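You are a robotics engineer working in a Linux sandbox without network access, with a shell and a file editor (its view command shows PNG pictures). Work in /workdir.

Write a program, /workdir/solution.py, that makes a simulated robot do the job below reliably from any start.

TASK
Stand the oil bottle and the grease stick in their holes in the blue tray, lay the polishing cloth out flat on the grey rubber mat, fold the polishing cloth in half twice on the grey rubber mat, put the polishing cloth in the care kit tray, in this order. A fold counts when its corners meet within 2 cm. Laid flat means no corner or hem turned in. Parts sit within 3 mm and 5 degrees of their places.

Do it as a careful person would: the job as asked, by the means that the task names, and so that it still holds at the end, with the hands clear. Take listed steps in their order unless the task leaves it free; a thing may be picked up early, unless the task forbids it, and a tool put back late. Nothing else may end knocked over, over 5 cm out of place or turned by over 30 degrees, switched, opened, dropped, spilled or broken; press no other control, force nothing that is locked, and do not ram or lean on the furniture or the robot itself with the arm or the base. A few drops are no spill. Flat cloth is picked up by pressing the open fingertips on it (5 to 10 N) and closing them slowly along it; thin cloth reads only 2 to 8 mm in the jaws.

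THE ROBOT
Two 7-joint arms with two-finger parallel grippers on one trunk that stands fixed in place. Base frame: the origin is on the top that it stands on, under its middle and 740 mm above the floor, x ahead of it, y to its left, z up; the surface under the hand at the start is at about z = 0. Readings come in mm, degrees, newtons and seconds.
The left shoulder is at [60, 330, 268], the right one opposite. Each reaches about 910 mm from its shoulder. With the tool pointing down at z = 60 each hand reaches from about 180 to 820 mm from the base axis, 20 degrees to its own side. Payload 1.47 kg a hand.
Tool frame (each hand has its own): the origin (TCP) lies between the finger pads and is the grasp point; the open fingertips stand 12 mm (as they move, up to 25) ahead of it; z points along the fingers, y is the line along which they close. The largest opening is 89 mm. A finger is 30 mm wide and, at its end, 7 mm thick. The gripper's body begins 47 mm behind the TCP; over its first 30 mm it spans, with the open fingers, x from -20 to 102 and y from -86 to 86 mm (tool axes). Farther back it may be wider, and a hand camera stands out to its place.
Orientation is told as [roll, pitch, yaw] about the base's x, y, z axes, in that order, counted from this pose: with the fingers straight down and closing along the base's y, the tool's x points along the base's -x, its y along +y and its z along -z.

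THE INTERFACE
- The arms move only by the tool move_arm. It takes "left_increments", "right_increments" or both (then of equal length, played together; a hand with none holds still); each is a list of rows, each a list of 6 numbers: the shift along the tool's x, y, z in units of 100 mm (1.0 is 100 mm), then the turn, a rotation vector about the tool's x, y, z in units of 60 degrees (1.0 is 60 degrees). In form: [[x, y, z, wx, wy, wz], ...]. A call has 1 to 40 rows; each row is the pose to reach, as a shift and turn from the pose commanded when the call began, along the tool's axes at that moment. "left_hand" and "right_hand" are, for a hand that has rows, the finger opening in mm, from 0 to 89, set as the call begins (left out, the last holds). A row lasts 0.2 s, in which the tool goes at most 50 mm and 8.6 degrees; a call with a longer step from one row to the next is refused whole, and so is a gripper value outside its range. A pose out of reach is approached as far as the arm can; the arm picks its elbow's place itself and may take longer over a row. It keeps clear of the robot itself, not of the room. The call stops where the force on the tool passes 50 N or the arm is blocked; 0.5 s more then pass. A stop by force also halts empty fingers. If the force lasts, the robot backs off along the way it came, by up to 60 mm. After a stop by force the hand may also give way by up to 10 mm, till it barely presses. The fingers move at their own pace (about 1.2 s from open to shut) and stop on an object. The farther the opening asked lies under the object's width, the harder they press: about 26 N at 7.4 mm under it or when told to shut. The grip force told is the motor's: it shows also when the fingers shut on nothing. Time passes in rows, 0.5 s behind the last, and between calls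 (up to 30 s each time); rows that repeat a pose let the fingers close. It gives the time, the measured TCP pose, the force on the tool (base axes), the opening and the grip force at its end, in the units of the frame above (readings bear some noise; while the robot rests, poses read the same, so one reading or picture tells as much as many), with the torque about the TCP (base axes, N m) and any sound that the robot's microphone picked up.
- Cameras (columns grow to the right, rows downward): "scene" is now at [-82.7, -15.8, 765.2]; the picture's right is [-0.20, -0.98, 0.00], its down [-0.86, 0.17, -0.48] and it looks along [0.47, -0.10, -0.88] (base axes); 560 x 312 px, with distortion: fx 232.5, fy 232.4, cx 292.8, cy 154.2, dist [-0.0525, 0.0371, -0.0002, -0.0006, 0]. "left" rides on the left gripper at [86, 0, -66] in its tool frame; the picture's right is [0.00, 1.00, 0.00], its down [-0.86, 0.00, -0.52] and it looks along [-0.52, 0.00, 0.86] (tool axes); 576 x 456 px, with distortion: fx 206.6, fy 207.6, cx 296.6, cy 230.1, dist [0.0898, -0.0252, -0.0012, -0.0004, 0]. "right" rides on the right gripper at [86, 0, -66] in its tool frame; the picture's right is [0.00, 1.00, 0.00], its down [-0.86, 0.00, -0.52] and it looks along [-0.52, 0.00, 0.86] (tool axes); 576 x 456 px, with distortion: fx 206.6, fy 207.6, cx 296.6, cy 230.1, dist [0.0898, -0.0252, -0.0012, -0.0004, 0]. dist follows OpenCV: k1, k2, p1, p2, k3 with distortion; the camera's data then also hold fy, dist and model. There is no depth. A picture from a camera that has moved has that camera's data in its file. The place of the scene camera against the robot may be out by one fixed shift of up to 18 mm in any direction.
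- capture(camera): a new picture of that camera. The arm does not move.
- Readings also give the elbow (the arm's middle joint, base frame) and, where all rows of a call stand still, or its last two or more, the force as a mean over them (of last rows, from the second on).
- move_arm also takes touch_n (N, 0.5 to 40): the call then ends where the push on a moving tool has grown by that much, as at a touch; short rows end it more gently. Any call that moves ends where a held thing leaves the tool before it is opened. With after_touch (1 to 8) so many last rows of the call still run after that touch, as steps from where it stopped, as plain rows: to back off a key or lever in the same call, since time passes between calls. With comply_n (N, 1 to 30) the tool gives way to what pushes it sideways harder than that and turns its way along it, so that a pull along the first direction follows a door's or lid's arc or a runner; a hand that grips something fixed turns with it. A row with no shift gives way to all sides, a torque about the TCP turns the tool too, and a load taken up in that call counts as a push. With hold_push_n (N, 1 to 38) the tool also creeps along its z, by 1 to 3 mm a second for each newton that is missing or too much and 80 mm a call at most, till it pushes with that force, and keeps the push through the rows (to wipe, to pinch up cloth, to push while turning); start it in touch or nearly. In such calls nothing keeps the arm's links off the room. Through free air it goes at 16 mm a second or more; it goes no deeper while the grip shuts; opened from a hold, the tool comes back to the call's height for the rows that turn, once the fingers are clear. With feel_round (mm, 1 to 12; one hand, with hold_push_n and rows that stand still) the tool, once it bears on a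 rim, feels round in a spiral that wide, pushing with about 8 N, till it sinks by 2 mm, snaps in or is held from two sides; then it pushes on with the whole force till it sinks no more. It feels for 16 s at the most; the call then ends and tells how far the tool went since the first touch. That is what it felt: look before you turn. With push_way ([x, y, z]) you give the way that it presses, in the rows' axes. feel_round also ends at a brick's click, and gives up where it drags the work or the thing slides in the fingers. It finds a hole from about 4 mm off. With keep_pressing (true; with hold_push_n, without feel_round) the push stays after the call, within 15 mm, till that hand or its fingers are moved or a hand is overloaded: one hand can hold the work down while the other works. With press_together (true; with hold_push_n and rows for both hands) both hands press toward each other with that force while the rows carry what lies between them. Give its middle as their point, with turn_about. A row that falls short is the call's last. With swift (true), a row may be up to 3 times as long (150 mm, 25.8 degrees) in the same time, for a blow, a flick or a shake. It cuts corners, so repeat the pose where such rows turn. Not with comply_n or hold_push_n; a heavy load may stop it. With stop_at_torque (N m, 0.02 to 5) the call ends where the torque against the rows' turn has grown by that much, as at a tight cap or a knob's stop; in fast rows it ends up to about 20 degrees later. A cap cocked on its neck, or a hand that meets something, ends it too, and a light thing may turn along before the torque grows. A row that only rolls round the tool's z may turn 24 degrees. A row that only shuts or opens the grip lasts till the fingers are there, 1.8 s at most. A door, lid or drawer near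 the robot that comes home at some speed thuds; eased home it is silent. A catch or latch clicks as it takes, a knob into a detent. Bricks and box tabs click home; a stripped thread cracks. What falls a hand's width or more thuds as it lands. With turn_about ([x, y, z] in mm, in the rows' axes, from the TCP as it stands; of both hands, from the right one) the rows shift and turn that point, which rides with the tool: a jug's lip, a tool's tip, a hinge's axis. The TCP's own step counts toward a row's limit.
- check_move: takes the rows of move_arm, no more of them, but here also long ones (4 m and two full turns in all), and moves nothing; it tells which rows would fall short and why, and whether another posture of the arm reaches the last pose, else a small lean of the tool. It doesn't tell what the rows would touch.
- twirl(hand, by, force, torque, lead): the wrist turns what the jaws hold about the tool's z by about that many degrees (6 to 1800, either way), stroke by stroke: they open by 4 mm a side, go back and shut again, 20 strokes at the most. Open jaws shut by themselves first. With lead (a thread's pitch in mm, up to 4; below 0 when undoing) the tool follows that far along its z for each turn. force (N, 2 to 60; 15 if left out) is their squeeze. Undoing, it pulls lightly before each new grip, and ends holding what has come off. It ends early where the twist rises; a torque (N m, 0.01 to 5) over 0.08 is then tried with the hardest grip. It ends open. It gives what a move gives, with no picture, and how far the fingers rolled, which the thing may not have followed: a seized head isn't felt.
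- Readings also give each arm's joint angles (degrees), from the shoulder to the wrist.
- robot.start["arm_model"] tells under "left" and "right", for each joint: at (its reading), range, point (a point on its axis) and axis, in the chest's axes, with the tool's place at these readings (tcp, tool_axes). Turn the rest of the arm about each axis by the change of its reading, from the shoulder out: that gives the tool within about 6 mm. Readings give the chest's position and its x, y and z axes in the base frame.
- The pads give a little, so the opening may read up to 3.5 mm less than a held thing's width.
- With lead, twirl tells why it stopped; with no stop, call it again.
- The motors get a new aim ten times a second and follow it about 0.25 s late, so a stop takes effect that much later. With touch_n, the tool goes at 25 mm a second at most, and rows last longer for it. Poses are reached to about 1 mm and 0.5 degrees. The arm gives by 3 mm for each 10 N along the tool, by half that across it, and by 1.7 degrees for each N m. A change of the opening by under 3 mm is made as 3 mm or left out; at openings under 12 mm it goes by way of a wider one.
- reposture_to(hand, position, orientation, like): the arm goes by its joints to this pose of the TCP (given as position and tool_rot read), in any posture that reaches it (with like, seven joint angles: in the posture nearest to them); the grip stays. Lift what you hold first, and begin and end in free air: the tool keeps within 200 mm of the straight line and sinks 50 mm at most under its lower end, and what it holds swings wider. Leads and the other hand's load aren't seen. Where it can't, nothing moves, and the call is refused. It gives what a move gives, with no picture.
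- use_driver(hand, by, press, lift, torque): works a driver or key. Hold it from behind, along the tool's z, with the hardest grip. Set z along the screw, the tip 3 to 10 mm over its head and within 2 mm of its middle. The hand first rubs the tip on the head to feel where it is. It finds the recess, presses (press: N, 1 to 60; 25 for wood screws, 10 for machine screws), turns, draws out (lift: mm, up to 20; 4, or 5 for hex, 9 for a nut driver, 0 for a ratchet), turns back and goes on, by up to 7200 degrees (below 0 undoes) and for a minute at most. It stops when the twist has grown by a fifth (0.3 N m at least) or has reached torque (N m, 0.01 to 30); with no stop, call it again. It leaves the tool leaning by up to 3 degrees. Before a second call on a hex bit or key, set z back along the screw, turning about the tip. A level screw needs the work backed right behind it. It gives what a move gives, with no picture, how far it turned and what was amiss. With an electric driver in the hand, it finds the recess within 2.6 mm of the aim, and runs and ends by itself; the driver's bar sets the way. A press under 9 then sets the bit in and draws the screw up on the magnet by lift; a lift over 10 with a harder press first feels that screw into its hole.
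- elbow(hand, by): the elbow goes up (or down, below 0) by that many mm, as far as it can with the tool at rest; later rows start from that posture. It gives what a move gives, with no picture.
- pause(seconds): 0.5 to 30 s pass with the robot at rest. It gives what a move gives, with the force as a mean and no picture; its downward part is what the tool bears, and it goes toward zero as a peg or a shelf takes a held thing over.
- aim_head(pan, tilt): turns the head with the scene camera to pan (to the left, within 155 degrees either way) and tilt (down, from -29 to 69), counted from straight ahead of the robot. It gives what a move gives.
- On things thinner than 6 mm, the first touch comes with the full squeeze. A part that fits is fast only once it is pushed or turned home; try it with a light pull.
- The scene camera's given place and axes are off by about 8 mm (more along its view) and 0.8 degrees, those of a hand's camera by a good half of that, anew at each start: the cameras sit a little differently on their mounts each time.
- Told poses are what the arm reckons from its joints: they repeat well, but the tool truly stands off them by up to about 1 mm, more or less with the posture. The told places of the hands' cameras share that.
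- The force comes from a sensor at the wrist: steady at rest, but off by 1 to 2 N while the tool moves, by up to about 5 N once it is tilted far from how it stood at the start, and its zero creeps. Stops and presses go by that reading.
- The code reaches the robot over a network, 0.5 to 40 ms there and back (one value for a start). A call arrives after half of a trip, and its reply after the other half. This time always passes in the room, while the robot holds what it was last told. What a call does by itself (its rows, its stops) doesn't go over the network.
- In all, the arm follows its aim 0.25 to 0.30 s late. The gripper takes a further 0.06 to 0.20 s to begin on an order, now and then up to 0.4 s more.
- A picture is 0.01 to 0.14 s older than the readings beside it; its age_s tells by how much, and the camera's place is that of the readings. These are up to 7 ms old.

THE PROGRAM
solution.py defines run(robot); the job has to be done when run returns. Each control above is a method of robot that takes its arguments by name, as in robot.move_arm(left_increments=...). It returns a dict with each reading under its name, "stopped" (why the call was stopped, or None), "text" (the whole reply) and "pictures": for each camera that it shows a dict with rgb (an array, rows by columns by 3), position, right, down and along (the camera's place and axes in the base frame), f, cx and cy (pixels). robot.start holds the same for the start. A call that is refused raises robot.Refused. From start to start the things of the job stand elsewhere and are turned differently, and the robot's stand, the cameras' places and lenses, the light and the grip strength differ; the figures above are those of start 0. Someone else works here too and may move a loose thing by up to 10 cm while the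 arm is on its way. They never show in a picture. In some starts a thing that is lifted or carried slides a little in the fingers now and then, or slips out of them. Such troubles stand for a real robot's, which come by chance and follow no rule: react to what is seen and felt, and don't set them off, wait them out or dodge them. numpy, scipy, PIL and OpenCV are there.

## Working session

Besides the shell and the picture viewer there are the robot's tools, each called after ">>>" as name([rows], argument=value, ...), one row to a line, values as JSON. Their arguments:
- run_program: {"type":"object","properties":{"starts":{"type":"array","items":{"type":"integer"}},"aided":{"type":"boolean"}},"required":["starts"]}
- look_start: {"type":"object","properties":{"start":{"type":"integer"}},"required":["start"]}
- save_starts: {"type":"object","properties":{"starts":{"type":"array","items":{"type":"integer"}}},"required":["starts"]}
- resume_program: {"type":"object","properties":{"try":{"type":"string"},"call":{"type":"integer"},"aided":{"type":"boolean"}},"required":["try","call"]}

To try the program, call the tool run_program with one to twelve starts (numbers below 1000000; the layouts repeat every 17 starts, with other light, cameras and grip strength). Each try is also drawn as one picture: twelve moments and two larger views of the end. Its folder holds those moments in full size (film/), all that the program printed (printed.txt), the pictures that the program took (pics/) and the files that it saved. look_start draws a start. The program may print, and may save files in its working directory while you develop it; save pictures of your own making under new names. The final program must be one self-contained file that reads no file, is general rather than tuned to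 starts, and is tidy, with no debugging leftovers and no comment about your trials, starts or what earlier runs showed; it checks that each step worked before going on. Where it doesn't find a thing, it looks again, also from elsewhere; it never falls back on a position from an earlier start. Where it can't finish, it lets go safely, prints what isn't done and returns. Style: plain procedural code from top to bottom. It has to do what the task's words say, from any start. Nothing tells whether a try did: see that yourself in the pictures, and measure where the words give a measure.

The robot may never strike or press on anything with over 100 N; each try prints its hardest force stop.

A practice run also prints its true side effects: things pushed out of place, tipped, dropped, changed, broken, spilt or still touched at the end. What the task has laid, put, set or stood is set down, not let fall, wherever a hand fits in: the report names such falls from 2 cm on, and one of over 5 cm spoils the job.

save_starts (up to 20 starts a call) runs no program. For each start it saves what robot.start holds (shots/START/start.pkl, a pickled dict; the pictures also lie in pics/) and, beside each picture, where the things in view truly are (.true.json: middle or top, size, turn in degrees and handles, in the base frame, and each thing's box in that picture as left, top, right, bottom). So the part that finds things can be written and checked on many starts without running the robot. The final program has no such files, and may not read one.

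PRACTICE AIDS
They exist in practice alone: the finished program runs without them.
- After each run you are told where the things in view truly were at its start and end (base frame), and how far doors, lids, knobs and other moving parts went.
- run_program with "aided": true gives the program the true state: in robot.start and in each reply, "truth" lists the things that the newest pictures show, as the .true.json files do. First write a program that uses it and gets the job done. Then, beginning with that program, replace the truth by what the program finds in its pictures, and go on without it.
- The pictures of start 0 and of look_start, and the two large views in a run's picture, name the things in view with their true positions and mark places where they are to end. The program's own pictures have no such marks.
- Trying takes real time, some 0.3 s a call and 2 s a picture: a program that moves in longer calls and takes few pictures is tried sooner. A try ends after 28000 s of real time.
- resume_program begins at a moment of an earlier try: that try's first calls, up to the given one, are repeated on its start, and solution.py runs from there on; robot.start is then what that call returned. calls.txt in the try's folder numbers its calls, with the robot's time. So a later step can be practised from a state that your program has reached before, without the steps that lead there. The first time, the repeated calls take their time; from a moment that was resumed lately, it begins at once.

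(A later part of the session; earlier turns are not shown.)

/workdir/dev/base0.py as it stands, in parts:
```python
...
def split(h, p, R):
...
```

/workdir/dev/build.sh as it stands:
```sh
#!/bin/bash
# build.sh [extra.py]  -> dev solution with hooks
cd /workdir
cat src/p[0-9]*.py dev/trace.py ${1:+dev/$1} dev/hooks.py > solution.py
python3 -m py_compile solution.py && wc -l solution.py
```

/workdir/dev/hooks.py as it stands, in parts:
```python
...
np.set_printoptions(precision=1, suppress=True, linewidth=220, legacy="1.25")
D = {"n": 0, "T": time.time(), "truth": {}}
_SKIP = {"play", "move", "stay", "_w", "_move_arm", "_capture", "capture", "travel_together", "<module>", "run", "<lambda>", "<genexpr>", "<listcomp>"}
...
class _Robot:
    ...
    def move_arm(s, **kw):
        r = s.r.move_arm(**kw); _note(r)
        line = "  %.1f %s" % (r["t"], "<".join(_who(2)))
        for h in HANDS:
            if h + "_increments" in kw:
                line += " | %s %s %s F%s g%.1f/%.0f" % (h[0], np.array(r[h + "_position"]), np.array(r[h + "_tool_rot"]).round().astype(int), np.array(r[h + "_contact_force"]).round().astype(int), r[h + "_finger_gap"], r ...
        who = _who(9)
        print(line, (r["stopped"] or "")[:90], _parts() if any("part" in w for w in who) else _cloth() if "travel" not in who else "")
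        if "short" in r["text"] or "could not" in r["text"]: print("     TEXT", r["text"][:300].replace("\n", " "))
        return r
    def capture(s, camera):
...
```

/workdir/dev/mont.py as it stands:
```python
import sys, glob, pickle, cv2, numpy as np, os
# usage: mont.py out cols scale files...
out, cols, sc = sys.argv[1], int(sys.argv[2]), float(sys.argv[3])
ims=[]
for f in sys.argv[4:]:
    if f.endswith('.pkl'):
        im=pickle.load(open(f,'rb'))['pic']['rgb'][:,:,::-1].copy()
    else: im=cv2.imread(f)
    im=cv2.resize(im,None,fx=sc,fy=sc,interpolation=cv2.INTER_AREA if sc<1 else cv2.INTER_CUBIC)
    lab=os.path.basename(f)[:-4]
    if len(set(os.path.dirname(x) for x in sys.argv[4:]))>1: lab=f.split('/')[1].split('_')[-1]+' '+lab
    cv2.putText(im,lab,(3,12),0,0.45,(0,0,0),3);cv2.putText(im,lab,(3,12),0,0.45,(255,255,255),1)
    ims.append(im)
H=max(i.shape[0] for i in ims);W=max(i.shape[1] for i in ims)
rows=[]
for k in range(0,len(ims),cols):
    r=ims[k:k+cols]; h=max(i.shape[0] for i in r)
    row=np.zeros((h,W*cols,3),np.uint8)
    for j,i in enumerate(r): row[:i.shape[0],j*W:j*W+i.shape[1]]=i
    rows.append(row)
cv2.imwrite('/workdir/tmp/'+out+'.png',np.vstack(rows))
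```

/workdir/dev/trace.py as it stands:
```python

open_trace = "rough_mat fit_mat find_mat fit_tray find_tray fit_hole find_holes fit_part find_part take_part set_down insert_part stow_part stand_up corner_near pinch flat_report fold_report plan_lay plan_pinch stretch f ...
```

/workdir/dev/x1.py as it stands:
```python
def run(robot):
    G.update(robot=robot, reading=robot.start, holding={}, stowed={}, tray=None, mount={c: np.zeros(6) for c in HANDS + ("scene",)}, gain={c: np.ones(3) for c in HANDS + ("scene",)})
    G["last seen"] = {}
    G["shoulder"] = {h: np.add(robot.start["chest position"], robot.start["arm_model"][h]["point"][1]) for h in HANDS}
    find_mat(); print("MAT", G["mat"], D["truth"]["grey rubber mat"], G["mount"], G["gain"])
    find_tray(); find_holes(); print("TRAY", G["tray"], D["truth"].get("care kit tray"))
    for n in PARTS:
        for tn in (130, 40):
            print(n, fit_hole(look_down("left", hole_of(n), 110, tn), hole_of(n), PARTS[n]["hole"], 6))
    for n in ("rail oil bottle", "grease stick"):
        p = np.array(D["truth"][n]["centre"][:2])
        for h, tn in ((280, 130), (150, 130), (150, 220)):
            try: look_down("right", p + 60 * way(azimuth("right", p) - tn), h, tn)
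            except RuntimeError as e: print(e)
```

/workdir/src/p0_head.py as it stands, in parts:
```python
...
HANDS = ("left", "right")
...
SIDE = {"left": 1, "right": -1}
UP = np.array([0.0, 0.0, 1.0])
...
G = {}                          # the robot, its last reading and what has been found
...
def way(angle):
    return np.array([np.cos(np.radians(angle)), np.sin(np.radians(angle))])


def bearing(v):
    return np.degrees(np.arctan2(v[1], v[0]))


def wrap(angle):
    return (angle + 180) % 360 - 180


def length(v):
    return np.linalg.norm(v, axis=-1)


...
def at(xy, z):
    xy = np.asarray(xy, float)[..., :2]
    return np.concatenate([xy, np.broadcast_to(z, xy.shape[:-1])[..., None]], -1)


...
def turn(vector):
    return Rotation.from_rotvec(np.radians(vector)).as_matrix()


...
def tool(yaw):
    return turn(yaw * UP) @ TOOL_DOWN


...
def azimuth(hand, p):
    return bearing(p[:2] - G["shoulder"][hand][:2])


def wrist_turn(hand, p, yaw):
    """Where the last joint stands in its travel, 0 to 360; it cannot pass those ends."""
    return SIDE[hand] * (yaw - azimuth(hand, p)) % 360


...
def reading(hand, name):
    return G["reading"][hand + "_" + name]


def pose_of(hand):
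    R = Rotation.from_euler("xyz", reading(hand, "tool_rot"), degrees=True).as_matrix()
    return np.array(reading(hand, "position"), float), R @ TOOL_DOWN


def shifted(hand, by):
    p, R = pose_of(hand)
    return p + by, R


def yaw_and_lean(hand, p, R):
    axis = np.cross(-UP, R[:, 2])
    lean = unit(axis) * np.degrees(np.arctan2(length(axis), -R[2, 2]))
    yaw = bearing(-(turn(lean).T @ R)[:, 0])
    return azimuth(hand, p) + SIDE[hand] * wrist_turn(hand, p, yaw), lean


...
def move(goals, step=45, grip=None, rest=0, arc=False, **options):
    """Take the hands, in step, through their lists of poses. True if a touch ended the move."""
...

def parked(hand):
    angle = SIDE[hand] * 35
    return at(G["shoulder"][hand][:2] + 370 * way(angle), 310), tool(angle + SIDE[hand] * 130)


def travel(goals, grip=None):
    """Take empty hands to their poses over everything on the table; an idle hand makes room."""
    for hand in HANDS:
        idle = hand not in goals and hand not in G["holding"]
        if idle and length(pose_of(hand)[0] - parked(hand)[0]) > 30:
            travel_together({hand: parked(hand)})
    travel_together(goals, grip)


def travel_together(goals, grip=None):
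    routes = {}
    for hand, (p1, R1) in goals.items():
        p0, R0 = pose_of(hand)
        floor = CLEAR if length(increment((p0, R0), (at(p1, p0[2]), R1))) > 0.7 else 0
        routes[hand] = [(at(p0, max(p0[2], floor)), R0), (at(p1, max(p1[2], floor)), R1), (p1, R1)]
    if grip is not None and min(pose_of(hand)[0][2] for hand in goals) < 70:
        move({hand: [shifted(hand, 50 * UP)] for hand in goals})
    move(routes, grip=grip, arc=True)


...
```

>>> run_program(starts=[0,1,3,12,15,27], aided=true)

```text
start 0: the program ran to its end; ended at 10 s after 3 calls; force stops 0; side effects: none; picture: runs/036_start0/film.png
truly, at the start (base frame, mm): rail oil bottle middle [362.0, -334.0, 47.0], turned -113.0 degrees; grease stick middle [228.0, -424.0, 32.0], turned -62.0 degrees; polishing cloth middle [166.0, -133.0, 21.0], its own corners [[68.0, -195.0, 1.0], [131.0, -88.0, 1.0], [266.0, -163.0, 1.0], [211.0, -272.0, 1.0]], 29% lying open; grey rubber mat top [491.0, 4.0, 3.0], turned 45.0 degrees; care kit tray top [767.0, 223.0, 4.0], turned 45.0 degrees
truly, at the end (base frame, mm): rail oil bottle middle [362.0, -334.0, 47.0], turned -113.0 degrees; grease stick middle [228.0, -424.0, 32.0], turned -62.0 degrees; polishing cloth middle [166.0, -133.0, 21.0], its own corners [[68.0, -195.0, 1.0], [131.0, -88.0, 1.0], [266.0, -163.0, 1.0], [211.0, -272.0, 1.0]], 29% lying open; grey rubber mat top [491.0, 4.0, 3.0], turned 45.0 degrees; care kit tray top [767.0, 223.0, 4.0], turned 45.0 degrees; spare bearing bin middle [445.0, 644.0, 35.0], turned 47.0 degrees; ball bearing middle [469.0, 623.0, 11.0], turned 52.0 degrees; ball bearing middle [423.0, 665.0, 11.0], turned 46.0 degrees; ball bearing middle [506.0, 668.0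, 11.0], turned 43.0 degrees; ball bearing middle [462.0, 705.0, 11.0], turned 42.0 degrees
  5.2 move_arm<travel | l [362.8 542.2 310.3] [  0   0 165] F[0 0 0] g88.9/0  
  10.4 move_arm<travel | r [ 362.5 -542.8  309.9] [   0    0 -165] F[0 0 0] g88.9/0  
!! find_mat raised a move was refused: give rows for one hand, or as many for the one as for the other
CRASH Traceback (most recent call last):
  File "solution.py", line 211, in play
    G["reading"] = G["robot"].move_arm(**options)
                   ~~~~~~~~~~~~~~~~~~~^^^^^^^^^^^
  File "solution.py", line 706, in move_arm
    r = s.r.move_arm(**kw); _note(r)
           ~~~~~~~~~~~~^^
Refused: give rows for one hand, or as many for the one as for the other

During handling of the above exception, another exception occurred:

Traceback (most recent call last):
  File "solution.py", line 737, in run
    try: _run(_Robot(robot))
         ~~~~^^^^^^^^^^^^^^^
  File "solution.py", line 667, in run
    find_mat(); print("MAT", G["mat"], D["truth"]["grey rubber mat"], G["mount"], G["gain"])
    ~~~~~~~~^^
  File "solution.py", line 728, in _w
    try: out = f(*a, **k)
               ~^^^^^^^^^
  File "solution.py", line 493, in find_mat
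    for picture in search_pictures(HANDS):
                   ~~~~~~~~~~~~~~~^^^^^^^
  File "solution.py", line 404, in search_pictures
    travel({})
    ~~~~~~^^^^
  File "solution.py", line 280, in travel
    travel_together(goals, grip)
    ~~~~~~~~~~~~~~~^^^^^^^^^^^^^
  File "solution.py", line 291, in travel_together
    move(routes, grip=grip, arc=True)
    ~~~~^^^^^^^^^^^^^^^^^^^^^^^^^^^^^
  File "solution.py", line 231, in move
    stopped = play(paths, grip, **options)
  File "solution.py", line 213, in play
    raise RuntimeError("a move was refused: %s" % refusal)
RuntimeError: a move was refused: give rows for one hand, or as many for the one as for the other

END C [[68,-195,1],[131,-88,1],[266,-163,1],[211,-272,1]] top 68 open 0.29 r [ 362 -334   47] t0 g [ 228 -424   32] t0 real 13

start 1: the program ran to its end; ended at 8 s after 2 calls; force stops 0; side effects: none; picture: runs/036_start1/film.png
truly, at the start (base frame, mm): rail oil bottle middle [341.0, -310.0, 47.0], turned 86.0 degrees; grease stick middle [238.0, -353.0, 32.0], turned 35.0 degrees; polishing cloth middle [94.0, -140.0, 21.0], its own corners [[26.0, -224.0, 1.0], [30.0, -101.0, 3.0], [213.0, -136.0, 1.0], [172.0, -257.0, 1.0]], 29% lying open; grey rubber mat top [421.0, 4.0, 3.0], turned 45.0 degrees; care kit tray top [696.0, 223.0, 4.0], turned 45.0 degrees; care kit tray middle [675.0, 244.0, 15.0], turned 45.0 degrees
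truly, at the end (base frame, mm): rail oil bottle middle [341.0, -310.0, 47.0], turned 86.0 degrees; grease stick middle [238.0, -353.0, 32.0], turned 35.0 degrees; polishing cloth middle [94.0, -140.0, 21.0], its own corners [[26.0, -224.0, 1.0], [30.0, -101.0, 3.0], [213.0, -136.0, 1.0], [172.0, -257.0, 1.0]], 29% lying open; grey rubber mat top [421.0, 4.0, 3.0], turned 45.0 degrees; care kit tray top [696.0, 223.0, 4.0], turned 45.0 degrees; spare bearing bin middle [375.0, 644.0, 35.0], turned 47.0 degrees; ball bearing middle [398.0, 623.0, 11.0], turned 52.0 degrees; ball bearing middle [353.0, 665.0, 11.0], turned 46.0 degrees; ball bearing middle [435.0, 668.0, 11.0], turned 43.0 degrees; ball bearing middle [392.0, 705.0, 11.0], turned 42.0 degrees
  5.2 move_arm<travel | l [362.7 542.2 310.2] [  0   0 165] F[0 0 0] g88.8/0  
  7.8 move_arm<travel | r [ 411.3 -401.9  304.2] [ 0  0 60] F[0 0 0] g88.8/0  
     TEXT t: 7.8 left_position: [363.0, 542.0, 310.2] left_tool_rot: [0.0, 0.1, 165.1] left_contact_force: [0.2, -0.4, 0.2] left_torque: [0.07, 0.03, 0.01] left_finger_gap: 88.8 left_grasp_force: 0.0 left_joint angles: [-11.3, -22.9, -19.6, 124.5, -7.6, 77.2, -42.8] left_elbow: [-11.0, 334.1, 557.0] right_pos
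!! find_mat raised the right hand fell short of its aim
CRASH Traceback (most recent call last):
  File "solution.py", line 737, in run
    try: _run(_Robot(robot))
         ~~~~^^^^^^^^^^^^^^^
  File "solution.py", line 667, in run
    find_mat(); print("MAT", G["mat"], D["truth"]["grey rubber mat"], G["mount"], G["gain"])
    ~~~~~~~~^^
  File "solution.py", line 728, in _w
    try: out = f(*a, **k)
               ~^^^^^^^^^
  File "solution.py", line 493, in find_mat
    for picture in search_pictures(HANDS):
                   ~~~~~~~~~~~~~~~^^^^^^^
  File "solution.py", line 404, in search_pictures
    travel({})
    ~~~~~~^^^^
  File "solution.py", line 279, in travel
    travel_together({hand: parked(hand)})
    ~~~~~~~~~~~~~~~^^^^^^^^^^^^^^^^^^^^^^
  File "solution.py", line 291, in travel_together
    move(routes, grip=grip, arc=True)
    ~~~~^^^^^^^^^^^^^^^^^^^^^^^^^^^^^
  File "solution.py", line 245, in move
    raise RuntimeError("the %s hand fell short of its aim" % hand)
RuntimeError: the right hand fell short of its aim

END C [[26,-224,1],[30,-101,3],[213,-136,1],[172,-257,1]] top 66 open 0.29 r [ 341 -310   47] t0 g [ 238 -353   32] t0 real 8

start 3: the program ran to its end; ended at 10 s after 3 calls; force stops 0; side effects: none; picture: runs/036_start3/film.png
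truly, at the start (base frame, mm): rail oil bottle middle [364.0, -288.0, 47.0], turned 104.0 degrees; grease stick middle [426.0, -323.0, 32.0], turned -8.0 degrees; polishing cloth middle [202.0, -149.0, 17.0], its own corners [[175.0, -255.0, 1.0], [129.0, -136.0, 1.0], [291.0, -80.0, 1.0], [338.0, -200.0, 1.0]], 34% lying open; grey rubber mat top [295.0, 200.0, 3.0], turned 90.0 degrees; care kit tray top [335.0, 550.0, 4.0], turned 90.0 degrees; care kit tray middle [305.0, 550.0, 15.0], turned 90.0 degrees
truly, at the end (base frame, mm): rail oil bottle middle [364.0, -288.0, 47.0], turned 104.0 degrees; grease stick middle [426.0, -323.0, 32.0], turned -8.0 degrees; polishing cloth middle [202.0, -149.0, 17.0], its own corners [[175.0, -255.0, 1.0], [129.0, -136.0, 1.0], [291.0, -80.0, 1.0], [338.0, -200.0, 1.0]], 34% lying open; grey rubber mat top [295.0, 200.0, 3.0], turned 90.0 degrees; care kit tray top [335.0, 550.0, 4.0], turned 90.0 degrees; care kit tray middle [305.0, 550.0, 15.0], turned 90.0 degrees; red tape gun middle [281.0, -764.0, 29.0], turned -170.0 degrees
  5.2 move_arm<travel | l [362.7 541.8 309.9] [  0   0 165] F[0 0 0] g88.8/0  
  10.4 move_arm<travel | r [ 362.9 -541.9  310.2] [   0    0 -165] F[0 0 0] g88.8/0  
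!! find_mat raised a move was refused: give rows for one hand, or as many for the one as for the other
CRASH Traceback (most recent call last):
  File "solution.py", line 211, in play
    G["reading"] = G["robot"].move_arm(**options)
                   ~~~~~~~~~~~~~~~~~~~^^^^^^^^^^^
  File "solution.py", line 706, in move_arm
    r = s.r.move_arm(**kw); _note(r)
           ~~~~~~~~~~~~^^
Refused: give rows for one hand, or as many for the one as for the other

During handling of the above exception, another exception occurred:

Traceback (most recent call last):
  File "solution.py", line 737, in run
    try: _run(_Robot(robot))
         ~~~~^^^^^^^^^^^^^^^
  File "solution.py", line 667, in run
    find_mat(); print("MAT", G["mat"], D["truth"]["grey rubber mat"], G["mount"], G["gain"])
    ~~~~~~~~^^
  File "solution.py", line 728, in _w
    try: out = f(*a, **k)
               ~^^^^^^^^^
  File "solution.py", line 493, in find_mat
    for picture in search_pictures(HANDS):
                   ~~~~~~~~~~~~~~~^^^^^^^
  File "solution.py", line 404, in search_pictures
    travel({})
    ~~~~~~^^^^
  File "solution.py", line 280, in travel
    travel_together(goals, grip)
    ~~~~~~~~~~~~~~~^^^^^^^^^^^^^
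  File "solution.py", line 291, in travel_together
    move(routes, grip=grip, arc=True)
    ~~~~^^^^^^^^^^^^^^^^^^^^^^^^^^^^^
  File "solution.py", line 231, in move
    stopped = play(paths, grip, **options)
  File "solution.py", line 213, in play
    raise RuntimeError("a move was refused: %s" % refusal)
RuntimeError: a move was refused: give rows for one hand, or as many for the one as for the other

END C [[175,-255,1],[129,-136,1],[291,-80,1],[338,-200,1]] top 63 open 0.34 r [ 364 -288   47] t0 g [ 426 -323   32] t0 real 11

start 12: the program ran to its end; ended at 10 s after 3 calls; force stops 0; side effects: none; picture: runs/036_start12/film.png
truly, at the start (base frame, mm): rail oil bottle middle [208.0, -389.0, 47.0], turned -156.0 degrees; grease stick middle [276.0, -384.0, 32.0], turned 138.0 degrees; polishing cloth middle [232.0, -144.0, 20.0], its own corners [[158.0, -224.0, 1.0], [161.0, -102.0, 3.0], [328.0, -138.0, 4.0], [303.0, -259.0, 1.0]], 32% lying open; grey rubber mat top [491.0, 4.0, 3.0], turned 45.0 degrees; care kit tray top [767.0, 223.0, 4.0], turned 45.0 degrees; care kit tray middle [746.0, 244.0, 15.0], turned 45.0 degrees
truly, at the end (base frame, mm): rail oil bottle middle [208.0, -389.0, 47.0], turned -156.0 degrees; grease stick middle [276.0, -384.0, 32.0], turned 138.0 degrees; polishing cloth middle [232.0, -144.0, 20.0], its own corners [[158.0, -224.0, 1.0], [161.0, -102.0, 3.0], [328.0, -138.0, 4.0], [303.0, -259.0, 1.0]], 32% lying open; grey rubber mat top [491.0, 4.0, 3.0], turned 45.0 degrees; care kit tray top [767.0, 223.0, 4.0], turned 45.0 degrees; spare bearing bin middle [445.0, 644.0, 35.0], turned 47.0 degrees; ball bearing middle [469.0, 623.0, 11.0], turned 52.0 degrees; ball bearing middle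 [423.0, 665.0, 11.0], turned 46.0 degrees; ball bearing middle [506.0, 668.0, 11.0], turned 43.0 degrees; ball bearing middle [462.0, 705.0, 11.0], turned 42.0 degrees
  5.2 move_arm<travel | l [363.6 542.1 310.3] [  0   0 165] F[0 0 0] g88.8/0  
  10.3 move_arm<travel | r [ 362.8 -543.2  310.3] [   0    0 -165] F[0 0 0] g88.8/0  
!! find_mat raised a move was refused: give rows for one hand, or as many for the one as for the other
CRASH Traceback (most recent call last):
  File "solution.py", line 211, in play
    G["reading"] = G["robot"].move_arm(**options)
                   ~~~~~~~~~~~~~~~~~~~^^^^^^^^^^^
  File "solution.py", line 706, in move_arm
    r = s.r.move_arm(**kw); _note(r)
           ~~~~~~~~~~~~^^
Refused: give rows for one hand, or as many for the one as for the other

During handling of the above exception, another exception occurred:

Traceback (most recent call last):
  File "solution.py", line 737, in run
    try: _run(_Robot(robot))
         ~~~~^^^^^^^^^^^^^^^
  File "solution.py", line 667, in run
    find_mat(); print("MAT", G["mat"], D["truth"]["grey rubber mat"], G["mount"], G["gain"])
    ~~~~~~~~^^
  File "solution.py", line 728, in _w
    try: out = f(*a, **k)
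               ~^^^^^^^^^
  File "solution.py", line 493, in find_mat
    for picture in search_pictures(HANDS):
                   ~~~~~~~~~~~~~~~^^^^^^^
  File "solution.py", line 404, in search_pictures
    travel({})
    ~~~~~~^^^^
  File "solution.py", line 280, in travel
    travel_together(goals, grip)
    ~~~~~~~~~~~~~~~^^^^^^^^^^^^^
  File "solution.py", line 291, in travel_together
    move(routes, grip=grip, arc=True)
    ~~~~^^^^^^^^^^^^^^^^^^^^^^^^^^^^^
  File "solution.py", line 231, in move
    stopped = play(paths, grip, **options)
  File "solution.py", line 213, in play
    raise RuntimeError("a move was refused: %s" % refusal)
RuntimeError: a move was refused: give rows for one hand, or as many for the one as for the other

END C [[158,-224,1],[161,-102,3],[328,-138,4],[303,-259,1]] top 63 open 0.32 r [ 208 -389   47] t0 g [ 276 -384   32] t0 real 13

start 15: the program ran to its end; ended at 11 s after 3 calls; force stops 0; side effects: none; picture: runs/036_start15/film.png
truly, at the start (base frame, mm): rail oil bottle middle [336.0, -303.0, 47.0], turned 12.0 degrees; grease stick middle [272.0, -375.0, 32.0], turned 173.0 degrees; polishing cloth middle [125.0, -162.0, 17.0], its own corners [[20.0, -184.0, 1.0], [87.0, -81.0, 1.0], [232.0, -181.0, 1.0], [237.0, -277.0, 2.0]], 30% lying open; grey rubber mat top [421.0, 4.0, 3.0], turned 45.0 degrees; care kit tray top [696.0, 223.0, 4.0], turned 45.0 degrees
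truly, at the end (base frame, mm): rail oil bottle middle [336.0, -303.0, 47.0], turned 12.0 degrees; grease stick middle [272.0, -375.0, 32.0], turned 173.0 degrees; polishing cloth middle [125.0, -162.0, 17.0], its own corners [[20.0, -184.0, 1.0], [87.0, -81.0, 1.0], [232.0, -181.0, 1.0], [237.0, -277.0, 2.0]], 30% lying open; grey rubber mat top [421.0, 4.0, 3.0], turned 45.0 degrees; care kit tray top [696.0, 223.0, 4.0], turned 45.0 degrees; spare bearing bin middle [375.0, 644.0, 35.0], turned 47.0 degrees; ball bearing middle [398.0, 623.0, 11.0], turned 52.0 degrees; ball bearing middle [353.0, 665.0, 11.0], turned 46.0 degrees; ball bearing middle [435.0, 668.0, 11.0], turned 43.0 degrees; ball bearing middle [392.0, 705.0, 11.0], turned 42.0 degrees
  5.2 move_arm<travel | l [362.7 541.6 310.3] [  0   0 165] F[0 0 0] g88.8/0  
  11.2 move_arm<travel | r [ 363.1 -542.3  310.1] [   0    0 -165] F[0 0 0] g88.8/0  
!! find_mat raised a move was refused: give rows for one hand, or as many for the one as for the other
CRASH Traceback (most recent call last):
  File "solution.py", line 211, in play
    G["reading"] = G["robot"].move_arm(**options)
                   ~~~~~~~~~~~~~~~~~~~^^^^^^^^^^^
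  File "solution.py", line 706, in move_arm
    r = s.r.move_arm(**kw); _note(r)
           ~~~~~~~~~~~~^^
Refused: give rows for one hand, or as many for the one as for the other

During handling of the above exception, another exception occurred:

Traceback (most recent call last):
  File "solution.py", line 737, in run
    try: _run(_Robot(robot))
         ~~~~^^^^^^^^^^^^^^^
  File "solution.py", line 667, in run
    find_mat(); print("MAT", G["mat"], D["truth"]["grey rubber mat"], G["mount"], G["gain"])
    ~~~~~~~~^^
  File "solution.py", line 728, in _w
    try: out = f(*a, **k)
               ~^^^^^^^^^
  File "solution.py", line 493, in find_mat
    for picture in search_pictures(HANDS):
                   ~~~~~~~~~~~~~~~^^^^^^^
  File "solution.py", line 404, in search_pictures
    travel({})
    ~~~~~~^^^^
  File "solution.py", line 280, in travel
    travel_together(goals, grip)
    ~~~~~~~~~~~~~~~^^^^^^^^^^^^^
  File "solution.py", line 291, in travel_together
    move(routes, grip=grip, arc=True)
    ~~~~^^^^^^^^^^^^^^^^^^^^^^^^^^^^^
  File "solution.py", line 231, in move
    stopped = play(paths, grip, **options)
  File "solution.py", line 213, in play
    raise RuntimeError("a move was refused: %s" % refusal)
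RuntimeError: a move was refused: give rows for one hand, or as many for the one as for the other

END C [[20,-184,1],[87,-81,1],[232,-181,1],[237,-277,2]] top 53 open 0.30 r [ 336 -303   47] t0 g [ 272 -375   32] t0 real 12

start 27: the program ran to its end; ended at 10 s after 3 calls; force stops 0; side effects: none; picture: runs/036_start27/film.png
truly, at the start (base frame, mm): rail oil bottle middle [284.0, -412.0, 47.0], turned 117.0 degrees; grease stick middle [319.0, -365.0, 32.0], turned -125.0 degrees; polishing cloth middle [210.0, -163.0, 17.0], its own corners [[133.0, -238.0, 1.0], [137.0, -117.0, 1.0], [326.0, -133.0, 3.0], [357.0, -206.0, 1.0]], 31% lying open; grey rubber mat top [491.0, 4.0, 3.0], turned 45.0 degrees; care kit tray top [767.0, 223.0, 4.0], turned 45.0 degrees
truly, at the end (base frame, mm): rail oil bottle middle [284.0, -412.0, 47.0], turned 117.0 degrees; grease stick middle [319.0, -365.0, 32.0], turned -125.0 degrees; polishing cloth middle [210.0, -163.0, 17.0], its own corners [[133.0, -238.0, 1.0], [137.0, -117.0, 1.0], [326.0, -133.0, 3.0], [357.0, -206.0, 1.0]], 31% lying open; grey rubber mat top [491.0, 4.0, 3.0], turned 45.0 degrees; care kit tray top [767.0, 223.0, 4.0], turned 45.0 degrees; spare bearing bin middle [445.0, 644.0, 35.0], turned 47.0 degrees; ball bearing middle [469.0, 623.0, 11.0], turned 52.0 degrees; ball bearing middle [423.0, 665.0, 11.0], turned 46.0 degrees; ball bearing middle [506.0, 668.0, 11.0], turned 43.0 degrees; ball bearing middle [462.0, 705.0, 11.0], turned 42.0 degrees
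  5.2 move_arm<travel | l [363.  542.1 309.7] [  0   0 165] F[0 0 0] g88.8/0  
  10.4 move_arm<travel | r [ 362.5 -542.4  309.6] [   0    0 -165] F[0 0 0] g88.8/0  
!! find_mat raised a move was refused: give rows for one hand, or as many for the one as for the other
CRASH Traceback (most recent call last):
  File "solution.py", line 211, in play
    G["reading"] = G["robot"].move_arm(**options)
                   ~~~~~~~~~~~~~~~~~~~^^^^^^^^^^^
  File "solution.py", line 706, in move_arm
    r = s.r.move_arm(**kw); _note(r)
           ~~~~~~~~~~~~^^
Refused: give rows for one hand, or as many for the one as for the other

During handling of the above exception, another exception occurred:

Traceback (most recent call last):
  File "solution.py", line 737, in run
    try: _run(_Robot(robot))
         ~~~~^^^^^^^^^^^^^^^
  File "solution.py", line 667, in run
    find_mat(); print("MAT", G["mat"], D["truth"]["grey rubber mat"], G["mount"], G["gain"])
    ~~~~~~~~^^
  File "solution.py", line 728, in _w
    try: out = f(*a, **k)
               ~^^^^^^^^^
  File "solution.py", line 493, in find_mat
    for picture in search_pictures(HANDS):
                   ~~~~~~~~~~~~~~~^^^^^^^
  File "solution.py", line 404, in search_pictures
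    travel({})
    ~~~~~~^^^^
  File "solution.py", line 280, in travel
    travel_together(goals, grip)
    ~~~~~~~~~~~~~~~^^^^^^^^^^^^^
  File "solution.py", line 291, in travel_together
    move(routes, grip=grip, arc=True)
    ~~~~^^^^^^^^^^^^^^^^^^^^^^^^^^^^^
  File "solution.py", line 231, in move
    stopped = play(paths, grip, **options)
  File "solution.py", line 213, in play
    raise RuntimeError("a move was refused: %s" % refusal)
RuntimeError: a move was refused: give rows for one hand, or as many for the one as for the other

END C [[133,-238,1],[137,-117,1],[326,-133,3],[357,-206,1]] top 56 open 0.31 r [ 284 -412   47] t0 g [ 319 -365   32] t0 real 11
```

```bash
cd /workdir; python3 - <<'EOF'
import re
s=open('src/p0_head.py').read()
s=s.replace('''    yaw = bearing(-(turn(lean).T @ R)[:, 0])
    return azimuth(hand, p) + SIDE[hand] * wrist_turn(hand, p, yaw), lean
''','''    turned = wrist_turn(hand, p, bearing(-(turn(lean).T @ R)[:, 0]))
    if np.allclose(p, pose_of(hand)[0]) and np.allclose(R, pose_of(hand)[1]):
        joint = reading(hand, "joint angles")[6] + 180
        turned = joint + wrap(turned - joint)
    return azimuth(hand, p) + SIDE[hand] * turned, lean
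''')
s=s.replace('''    for hand in HANDS:
        idle = hand not in goals and hand not in G["holding"]
        if idle and length(pose_of(hand)[0] - parked(hand)[0]) > 30:
            travel_together({hand: parked(hand)})
    travel_together(goals, grip)


def travel_together(goals, grip=None):
    routes = {}
''','''    idle = [hand for hand in HANDS if hand not in goals and hand not in G["holding"]]
    travel_together({hand: parked(hand) for hand in idle if length(pose_of(hand)[0] - parked(hand)[0]) > 30}, 89)
    travel_together(goals, grip)


def travel_together(goals, grip):
    routes = {}
''')
s=s.replace('''        routes[hand] = [(at(p0, max(p0[2], floor)), R0), (at(p1, max(p1[2], floor)), R1), (p1, R1)]
    if grip is not None and min(pose_of(hand)[0][2] for hand in goals) < 70:
        move({hand: [shifted(hand, 50 * UP)] for hand in goals})
    move(routes, grip=grip, arc=True)
''','''        if p0[2] < max(floor, 80) - 10:
            move({hand: [(at(p0, max(floor, 80)), R0)]})
        routes[hand] = [(at(p1, max(p1[2], floor)), R1), (p1, R1)]
    if routes:
        move(routes, grip=grip, arc=True)
''')
s=s.replace('''def parked(hand):
    angle = SIDE[hand] * 35
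    return at(G["shoulder"][hand][:2] + 370 * way(angle), 310), tool(angle + SIDE[hand] * 130)
''','''def parked(hand):
    """Off to the hand's own side, with its wrist turned much as it is."""
    angle = SIDE[hand] * 25
    turned = np.clip(reading(hand, "joint angles")[6] + 180, 60, 300)
    return at(G["shoulder"][hand][:2] + 380 * way(angle), 300), tool(angle + SIDE[hand] * turned)
''')
open('src/p0_head.py','w').write(s)
h=open('dev/hooks.py').read()
h=h.replace('D = {"n": 0','''_print, _log = print, open("log.txt", "w")
def print(*a, **k):
    _print(*a, file=_log, flush=True, **k)
    if a and str(a[0]).startswith(("END", "CRASH", "@")): _print(*[str(x)[-600:] for x in a])
D = {"n": 0''')
h=h.replace('''        if "short" in r["text"] or "could not" in r["text"]: print("     TEXT", r["text"][:300].replace("\\n", " "))''','''        if "short" in r["text"] or "could not" in r["text"]: print("     TEXT", [l for l in r["text"].split("\\n") if "short" in l or "could not" in l], r["left_joint angles"], r["right_joint angles"])''')
open('dev/hooks.py','w').write(h)
EOF
dev/build.sh x1.py
```

```text
748 solution.py
```

>>> run_program(starts=[1,3,12,27], aided=true)

```text
start 1: the program ran to its end; ended at 74 s after 46 calls; force stops 0; side effects: none; picture: runs/037_start1/film.png
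truly, at the start (base frame, mm): rail oil bottle middle [341.0, -310.0, 47.0], turned 86.0 degrees; grease stick middle [238.0, -353.0, 32.0], turned 35.0 degrees; polishing cloth middle [94.0, -140.0, 21.0], its own corners [[26.0, -224.0, 1.0], [30.0, -101.0, 3.0], [213.0, -136.0, 1.0], [172.0, -257.0, 1.0]], 29% lying open; grey rubber mat top [421.0, 4.0, 3.0], turned 45.0 degrees; care kit tray top [696.0, 223.0, 4.0], turned 45.0 degrees; care kit tray middle [675.0, 244.0, 15.0], turned 45.0 degrees
truly, at the end (base frame, mm): grease stick middle [238.0, -353.0, 32.0], turned 35.0 degrees; polishing cloth middle [94.0, -140.0, 21.0], its own corners [[26.0, -224.0, 1.0], [30.0, -101.0, 3.0], [213.0, -136.0, 1.0], [172.0, -257.0, 1.0]], 29% lying open; grey rubber mat top [421.0, 4.0, 3.0], turned 45.0 degrees; care kit tray top [696.0, 223.0, 4.0], turned 45.0 degrees; ball bearing middle [398.0, 623.0, 11.0], turned 52.0 degrees; spare bearing bin middle [375.0, 644.0, 35.0], turned 47.0 degrees; ball bearing middle [435.0, 668.0, 11.0], turned 43.0 degrees; ball bearing middle [353.0, 665.0, 11.0], turned 46.0 degrees; ball bearing middle [392.0, 705.0, 11.0], turned 42.0 degrees; care kit tray middle [675.0, 244.0, 15.0], turned 45.0 degrees
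END C [[26,-224,1],[30,-101,3],[213,-136,1],[172,-257,1]] top 66 open 0.29 r [ 341 -310   47] t0 g [ 238 -353   32] t0 real 123

start 3: the program ran to its end; ended at 77 s after 46 calls; force stops 0; side effects: none; picture: runs/037_start3/film.png
truly, at the start (base frame, mm): rail oil bottle middle [364.0, -288.0, 47.0], turned 104.0 degrees; grease stick middle [426.0, -323.0, 32.0], turned -8.0 degrees; polishing cloth middle [202.0, -149.0, 17.0], its own corners [[175.0, -255.0, 1.0], [129.0, -136.0, 1.0], [291.0, -80.0, 1.0], [338.0, -200.0, 1.0]], 34% lying open; grey rubber mat top [295.0, 200.0, 3.0], turned 90.0 degrees; care kit tray top [335.0, 550.0, 4.0], turned 90.0 degrees; care kit tray middle [305.0, 550.0, 15.0], turned 90.0 degrees
truly, at the end (base frame, mm): rail oil bottle middle [364.0, -288.0, 47.0], turned 104.0 degrees; grease stick middle [426.0, -323.0, 32.0], turned -8.0 degrees; polishing cloth middle [202.0, -149.0, 17.0], its own corners [[175.0, -255.0, 1.0], [129.0, -136.0, 1.0], [291.0, -80.0, 1.0], [338.0, -200.0, 1.0]], 34% lying open; grey rubber mat top [295.0, 200.0, 3.0], turned 90.0 degrees; care kit tray top [335.0, 550.0, 4.0], turned 90.0 degrees; care kit tray middle [305.0, 550.0, 15.0], turned 90.0 degrees
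END C [[175,-255,1],[129,-136,1],[291,-80,1],[338,-200,1]] top 63 open 0.34 r [ 364 -288   47] t0 g [ 426 -323   32] t0 real 124

start 12: the program ran to its end; ended at 74 s after 46 calls; force stops 0; side effects: none; picture: runs/037_start12/film.png
truly, at the start (base frame, mm): rail oil bottle middle [208.0, -389.0, 47.0], turned -156.0 degrees; grease stick middle [276.0, -384.0, 32.0], turned 138.0 degrees; polishing cloth middle [232.0, -144.0, 20.0], its own corners [[158.0, -224.0, 1.0], [161.0, -102.0, 3.0], [328.0, -138.0, 4.0], [303.0, -259.0, 1.0]], 32% lying open; grey rubber mat top [491.0, 4.0, 3.0], turned 45.0 degrees; care kit tray top [767.0, 223.0, 4.0], turned 45.0 degrees; care kit tray middle [746.0, 244.0, 15.0], turned 45.0 degrees
truly, at the end (base frame, mm): rail oil bottle middle [208.0, -389.0, 47.0], turned -156.0 degrees; grease stick middle [276.0, -384.0, 32.0], turned 138.0 degrees; polishing cloth middle [232.0, -144.0, 20.0], its own corners [[158.0, -224.0, 1.0], [161.0, -102.0, 3.0], [328.0, -138.0, 4.0], [303.0, -259.0, 1.0]], 32% lying open; grey rubber mat top [491.0, 4.0, 3.0], turned 45.0 degrees; care kit tray top [767.0, 223.0, 4.0], turned 45.0 degrees; spare bearing bin middle [445.0, 644.0, 35.0], turned 47.0 degrees
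END C [[158,-224,1],[161,-102,3],[328,-138,4],[303,-259,1]] top 63 open 0.32 r [ 208 -389   47] t0 g [ 276 -384   32] t0 real 127

start 27: the program ran to its end; ended at 65 s after 33 calls; force stops 0; side effects: none; picture: runs/037_start27/film.png
truly, at the start (base frame, mm): rail oil bottle middle [284.0, -412.0, 47.0], turned 117.0 degrees; grease stick middle [319.0, -365.0, 32.0], turned -125.0 degrees; polishing cloth middle [210.0, -163.0, 17.0], its own corners [[133.0, -238.0, 1.0], [137.0, -117.0, 1.0], [326.0, -133.0, 3.0], [357.0, -206.0, 1.0]], 31% lying open; grey rubber mat top [491.0, 4.0, 3.0], turned 45.0 degrees; care kit tray top [767.0, 223.0, 4.0], turned 45.0 degrees
truly, at the end (base frame, mm): rail oil bottle middle [284.0, -412.0, 47.0], turned 117.0 degrees; grease stick middle [319.0, -365.0, 32.0], turned -125.0 degrees; polishing cloth middle [210.0, -163.0, 17.0], its own corners [[133.0, -238.0, 1.0], [137.0, -117.0, 1.0], [326.0, -133.0, 3.0], [357.0, -206.0, 1.0]], 31% lying open; grey rubber mat top [491.0, 4.0, 3.0], turned 45.0 degrees; care kit tray top [767.0, 223.0, 4.0], turned 45.0 degrees; care kit tray middle [746.0, 244.0, 15.0], turned 45.0 degrees
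CRASH Traceback (most recent call last):
  File "solution.py", line 745, in run
    try: _run(_Robot(robot))
         ~~~~^^^^^^^^^^^^^^^
  File "solution.py", line 672, in run
    find_tray(); find_holes(); print("TRAY", G["tray"], D["truth"].get("care kit tray"))
    ~~~~~~~~~^^
  File "solution.py", line 736, in _w
    try: out = f(*a, **k)
               ~^^^^^^^^^
  File "solution.py", line 543, in find_tray
    raise RuntimeError("the tray was not found")
RuntimeError: the tray was not found

END C [[133,-238,1],[137,-117,1],[326,-133,3],[357,-206,1]] top 56 open 0.31 r [ 284 -412   47] t0 g [ 319 -365   32] t0 real 101
```

```bash
cd /workdir; for s in 1 3 12 27; do echo == $s; grep -E "^(>>|!!|MAT|TRAY|oil|grease|the)|TEXT" runs/037_start$s/log.txt | cut -c1-420; done; python3 dev/mont.py a 5 0.55 runs/037_start3/v*.pkl
```

```text
== 1
>> rough_mat (<>, (400, 100), 650) -> (0.85, [455.  25.], 46.00) (cpu 1.1, real 7)
>> rough_mat (<>, [455.  25.], 330) -> (0.93, [420.   0.], 44.00) (cpu 0.6, real 15)
>> rough_mat (<>, [420.   0.], 330) -> (0.79, [425.   5.], 44.00) (cpu 0.6, real 37)
>> fit_mat (((right, <>), (right, <>), (right, <>), (left, <>), (left, <>), (left, <>)), [425.   5.], 44.00, (left, right)) -> None (cpu 0.9, real 51)
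>> find_mat () -> None (cpu 3.4, real 51)
MAT (array([421.2,   4.6]), 44.92639441984406) {'name': 'grey rubber mat', 'top': [421.0, 4.0, 3.0], 'size': [410.0, 370.0], 'yaw': 45.0} {'left': array([-1.5, -1.5,  9.7,  0.1,  0.4, -0.1]), 'right': array([ 1.7, -7.4,  1.1, -0.5, -0.1, -0.1]), 'scene': array([0., 0., 0., 0., 0., 0.])} {'left': array([1.1, 1. , 0.9]), 'right': array([1., 1., 1.]), 'scene': array([1., 1., 1.])}
>> fit_tray (<>, [795.9 241.9]) -> ([677.9 246.4], -45.00) (cpu 0.5, real 65)
>> find_tray () -> None (cpu 0.5, real 65)
>> fit_hole (<>, [646.1 377.2], 17.20, 12) -> (0.33, [635.6 370. ]) (cpu 0.0, real 70)
>> fit_hole (<>, [547.1 278.2], 12.00, 12) -> (0.52, [540.1 273.5]) (cpu 0.0, real 70)
>> fit_hole (<>, [547.1 278.2], 17.20, 12) -> (0.72, [545.1 276.7]) (cpu 0.0, real 70)
>> fit_hole (<>, [646.1 377.2], 12.00, 12) -> (0.73, [641.6 373.7]) (cpu 0.0, real 70)
>> find_holes () -> None (cpu 0.1, real 70)
TRAY (array([677.9, 246.4]), -45.0) {'name': 'care kit tray', 'centre': [675.0, 244.0, 15.0], 'size': [234.0, 294.0, 30.0], 'yaw': 45.0, 'tilt': 0, 'foot_top_z': [0.0, 30.0]}
>> fit_hole (<>, [547.1 278.2], 17.20, 6) -> (0.74, [547.6 278.7]) (cpu 0.0, real 76)
oil bottle (0.73641235, array([547.6, 278.7]))
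>> fit_hole (<>, [547.1 278.2], 17.20, 6) -> (0.73, [549.1 276. ]) (cpu 0.0, real 82)
oil bottle (0.73262835, array([549.1, 276. ]))
>> fit_hole (<>, [646.1 377.2], 12.00, 6) -> (0.75, [643.6 375.5]) (cpu 0.0, real 88)
grease stick (0.75178796, array([643.6, 375.5]))
>> fit_hole (<>, [646.1 377.2], 12.00, 6) -> (0.76, [644.8 373.2]) (cpu 0.0, real 94)
grease stick (0.7622614, array([644.8, 373.2]))
== 3
>> rough_mat (<>, (400, 100), 650) -> (0.83, [335. 200.], 90.00) (cpu 1.1, real 7)
>> rough_mat (<>, [335. 200.], 330) -> (0.87, [295. 200.], 90.00) (cpu 0.6, real 15)
>> rough_mat (<>, [295. 200.], 330) -> (0.93, [295. 205.], 90.00) (cpu 0.6, real 40)
>> fit_mat (((right, <>), (right, <>), (right, <>), (left, <>), (left, <>), (left, <>)), [295. 205.], 90.00, (left, right)) -> None (cpu 1.1, real 58)
>> find_mat () -> None (cpu 3.7, real 58)
MAT (array([294.9, 200.3]), 89.81962892334982) {'name': 'grey rubber mat', 'top': [295.0, 200.0, 3.0], 'size': [410.0, 370.0], 'yaw': 90.0} {'left': array([-0.8, -1.9,  0.5, -0.1,  0.3,  0.3]), 'right': array([ 0.4, -0.1, -4.4,  0. , -0.5,  0. ]), 'scene': array([0., 0., 0., 0., 0., 0.])} {'left': array([1., 1., 1.]), 'right': array([0.9, 0.9, 0.9]), 'scene': array([1., 1., 1.])}
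>> fit_tray (<>, [411.9 570. ]) -> ([304.4 550.5], 0.00) (cpu 0.5, real 67)
>> find_tray () -> None (cpu 0.5, real 67)
>> fit_hole (<>, [189.4 620.5], 17.20, 12) -> (0.38, [188.6 610.8]) (cpu 0.0, real 71)
>> fit_hole (<>, [189.4 480.5], 12.00, 12) -> (0.51, [190.1 476. ]) (cpu 0.0, real 71)
>> fit_hole (<>, [189.4 480.5], 17.20, 12) -> (0.66, [189.9 481.5]) (cpu 0.0, real 71)
>> fit_hole (<>, [189.4 620.5], 12.00, 12) -> (0.74, [190.6 617.5]) (cpu 0.0, real 71)
>> find_holes () -> None (cpu 0.1, real 71)
TRAY (array([304.4, 550.5]), 0.0) {'name': 'care kit tray', 'centre': [305.0, 550.0, 15.0], 'size': [234.0, 294.0, 30.0], 'yaw': 90.0, 'tilt': 0, 'foot_top_z': [0.0, 30.0]}
>> fit_hole (<>, [189.4 480.5], 17.20, 6) -> (0.69, [191.4 481.2]) (cpu 0.0, real 76)
oil bottle (0.69249064, array([191.4, 481.2]))
>> fit_hole (<>, [189.4 480.5], 17.20, 6) -> (0.70, [189.6 480. ]) (cpu 0.0, real 81)
oil bottle (0.69800025, array([189.6, 480. ]))
>> fit_hole (<>, [189.4 620.5], 12.00, 6) -> (0.73, [191.1 617.5]) (cpu 0.0, real 87)
grease stick (0.72776717, array([191.1, 617.5]))
>> fit_hole (<>, [189.4 620.5], 12.00, 6) -> (0.73, [190.1 616.2]) (cpu 0.0, real 94)
grease stick (0.73374707, array([190.1, 616.2]))
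== 12
>> rough_mat (<>, (400, 100), 650) -> (0.84, [495.   5.], 44.00) (cpu 1.1, real 6)
>> rough_mat (<>, [495.   5.], 330) -> (0.86, [485.  -5.], 46.00) (cpu 0.6, real 14)
>> rough_mat (<>, [485.  -5.], 330) -> (0.84, [490.   0.], 46.00) (cpu 0.7, real 37)
>> fit_mat (((right, <>), (right, <>), (right, <>), (left, <>), (left, <>), (left, <>)), [490.   0.], 46.00, (left, right)) -> None (cpu 0.9, real 51)
>> find_mat () -> None (cpu 3.5, real 51)
MAT (array([491.8,   4.8]), 45.15450906814896) {'name': 'grey rubber mat', 'top': [491.0, 4.0, 3.0], 'size': [410.0, 370.0], 'yaw': 45.0} {'left': array([ 6. ,  2.9, -4.8, -0.5, -0.6, -0.2]), 'right': array([ 4.1, -5.3, -5.4,  0.4,  0. ,  0.1]), 'scene': array([0., 0., 0., 0., 0., 0.])} {'left': array([1.1, 1.1, 1. ]), 'right': array([1. , 1. , 0.9]), 'scene': array([1., 1., 1.])}
>> fit_tray (<>, [859.9 226. ]) -> ([744.4 244. ], -44.00) (cpu 0.5, real 66)
>> find_tray () -> None (cpu 0.5, real 66)
>> fit_hole (<>, [710.3 374.2], 17.20, 12) -> (0.35, [706.8 367. ]) (cpu 0.0, real 72)
>> fit_hole (<>, [613.  273.5], 12.00, 12) -> (0.50, [611.5 271.5]) (cpu 0.0, real 72)
>> fit_hole (<>, [613.  273.5], 17.20, 12) -> (0.70, [616.3 275. ]) (cpu 0.0, real 72)
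>> fit_hole (<>, [710.3 374.2], 12.00, 12) -> (0.75, [712.8 371.7]) (cpu 0.0, real 72)
>> find_holes () -> None (cpu 0.1, real 72)
TRAY (array([744.4, 244. ]), -44.0) {'name': 'care kit tray', 'centre': [746.0, 244.0, 15.0], 'size': [234.0, 294.0, 30.0], 'yaw': 45.0, 'tilt': 0, 'foot_top_z': [0.0, 30.0]}
>> fit_hole (<>, [613.  273.5], 17.20, 6) -> (0.72, [614.8 276.8]) (cpu 0.0, real 78)
oil bottle (0.71708614, array([614.8, 276.8]))
>> fit_hole (<>, [613.  273.5], 17.20, 6) -> (0.73, [616.3 278.3]) (cpu 0.0, real 84)
oil bottle (0.73272943, array([616.3, 278.3]))
>> fit_hole (<>, [710.3 374.2], 12.00, 6) -> (0.75, [710.6 372.2]) (cpu 0.0, real 90)
grease stick (0.74745387, array([710.6, 372.2]))
>> fit_hole (<>, [710.3 374.2], 12.00, 6) -> (0.76, [712.1 374.5]) (cpu 0.0, real 97)
grease stick (0.7604881, array([712.1, 374.5]))
== 27
>> rough_mat (<>, (400, 100), 650) -> (0.86, [495.  10.], 46.00) (cpu 1.1, real 6)
>> rough_mat (<>, [495.  10.], 330) -> (0.83, [495.  10.], 44.00) (cpu 0.6, real 13)
>> rough_mat (<>, [495.  10.], 330) -> (0.89, [490.  10.], 46.00) (cpu 0.8, real 35)
>> fit_mat (((right, <>), (right, <>), (right, <>), (left, <>), (left, <>), (left, <>)), [490.  10.], 46.00, (left, right)) -> None (cpu 0.9, real 47)
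>> find_mat () -> None (cpu 3.6, real 47)
MAT (array([491.9,   3.6]), 45.06319828067171) {'name': 'grey rubber mat', 'top': [491.0, 4.0, 3.0], 'size': [410.0, 370.0], 'yaw': 45.0} {'left': array([-1. , -5.4, -5.4, -0.4, -0.2,  0.1]), 'right': array([ 1.3,  6.7, -9. ,  0.2, -0.4, -0.6]), 'scene': array([0., 0., 0., 0., 0., 0.])} {'left': array([1. , 1.1, 1.1]), 'right': array([1. , 1.1, 1.1]), 'scene': array([1., 1., 1.])}
>> fit_tray (<>, [860.  234.1]) -> None (cpu 0.5, real 61)
>> fit_tray (<>, [860.  202.1]) -> None (cpu 0.5, real 73)
>> fit_tray (<>, [860.  202.1]) -> None (cpu 0.5, real 92)
>> fit_tray (<>, [860.  210.1]) -> None (cpu 0.5, real 101)
!! find_tray raised the tray was not found
```

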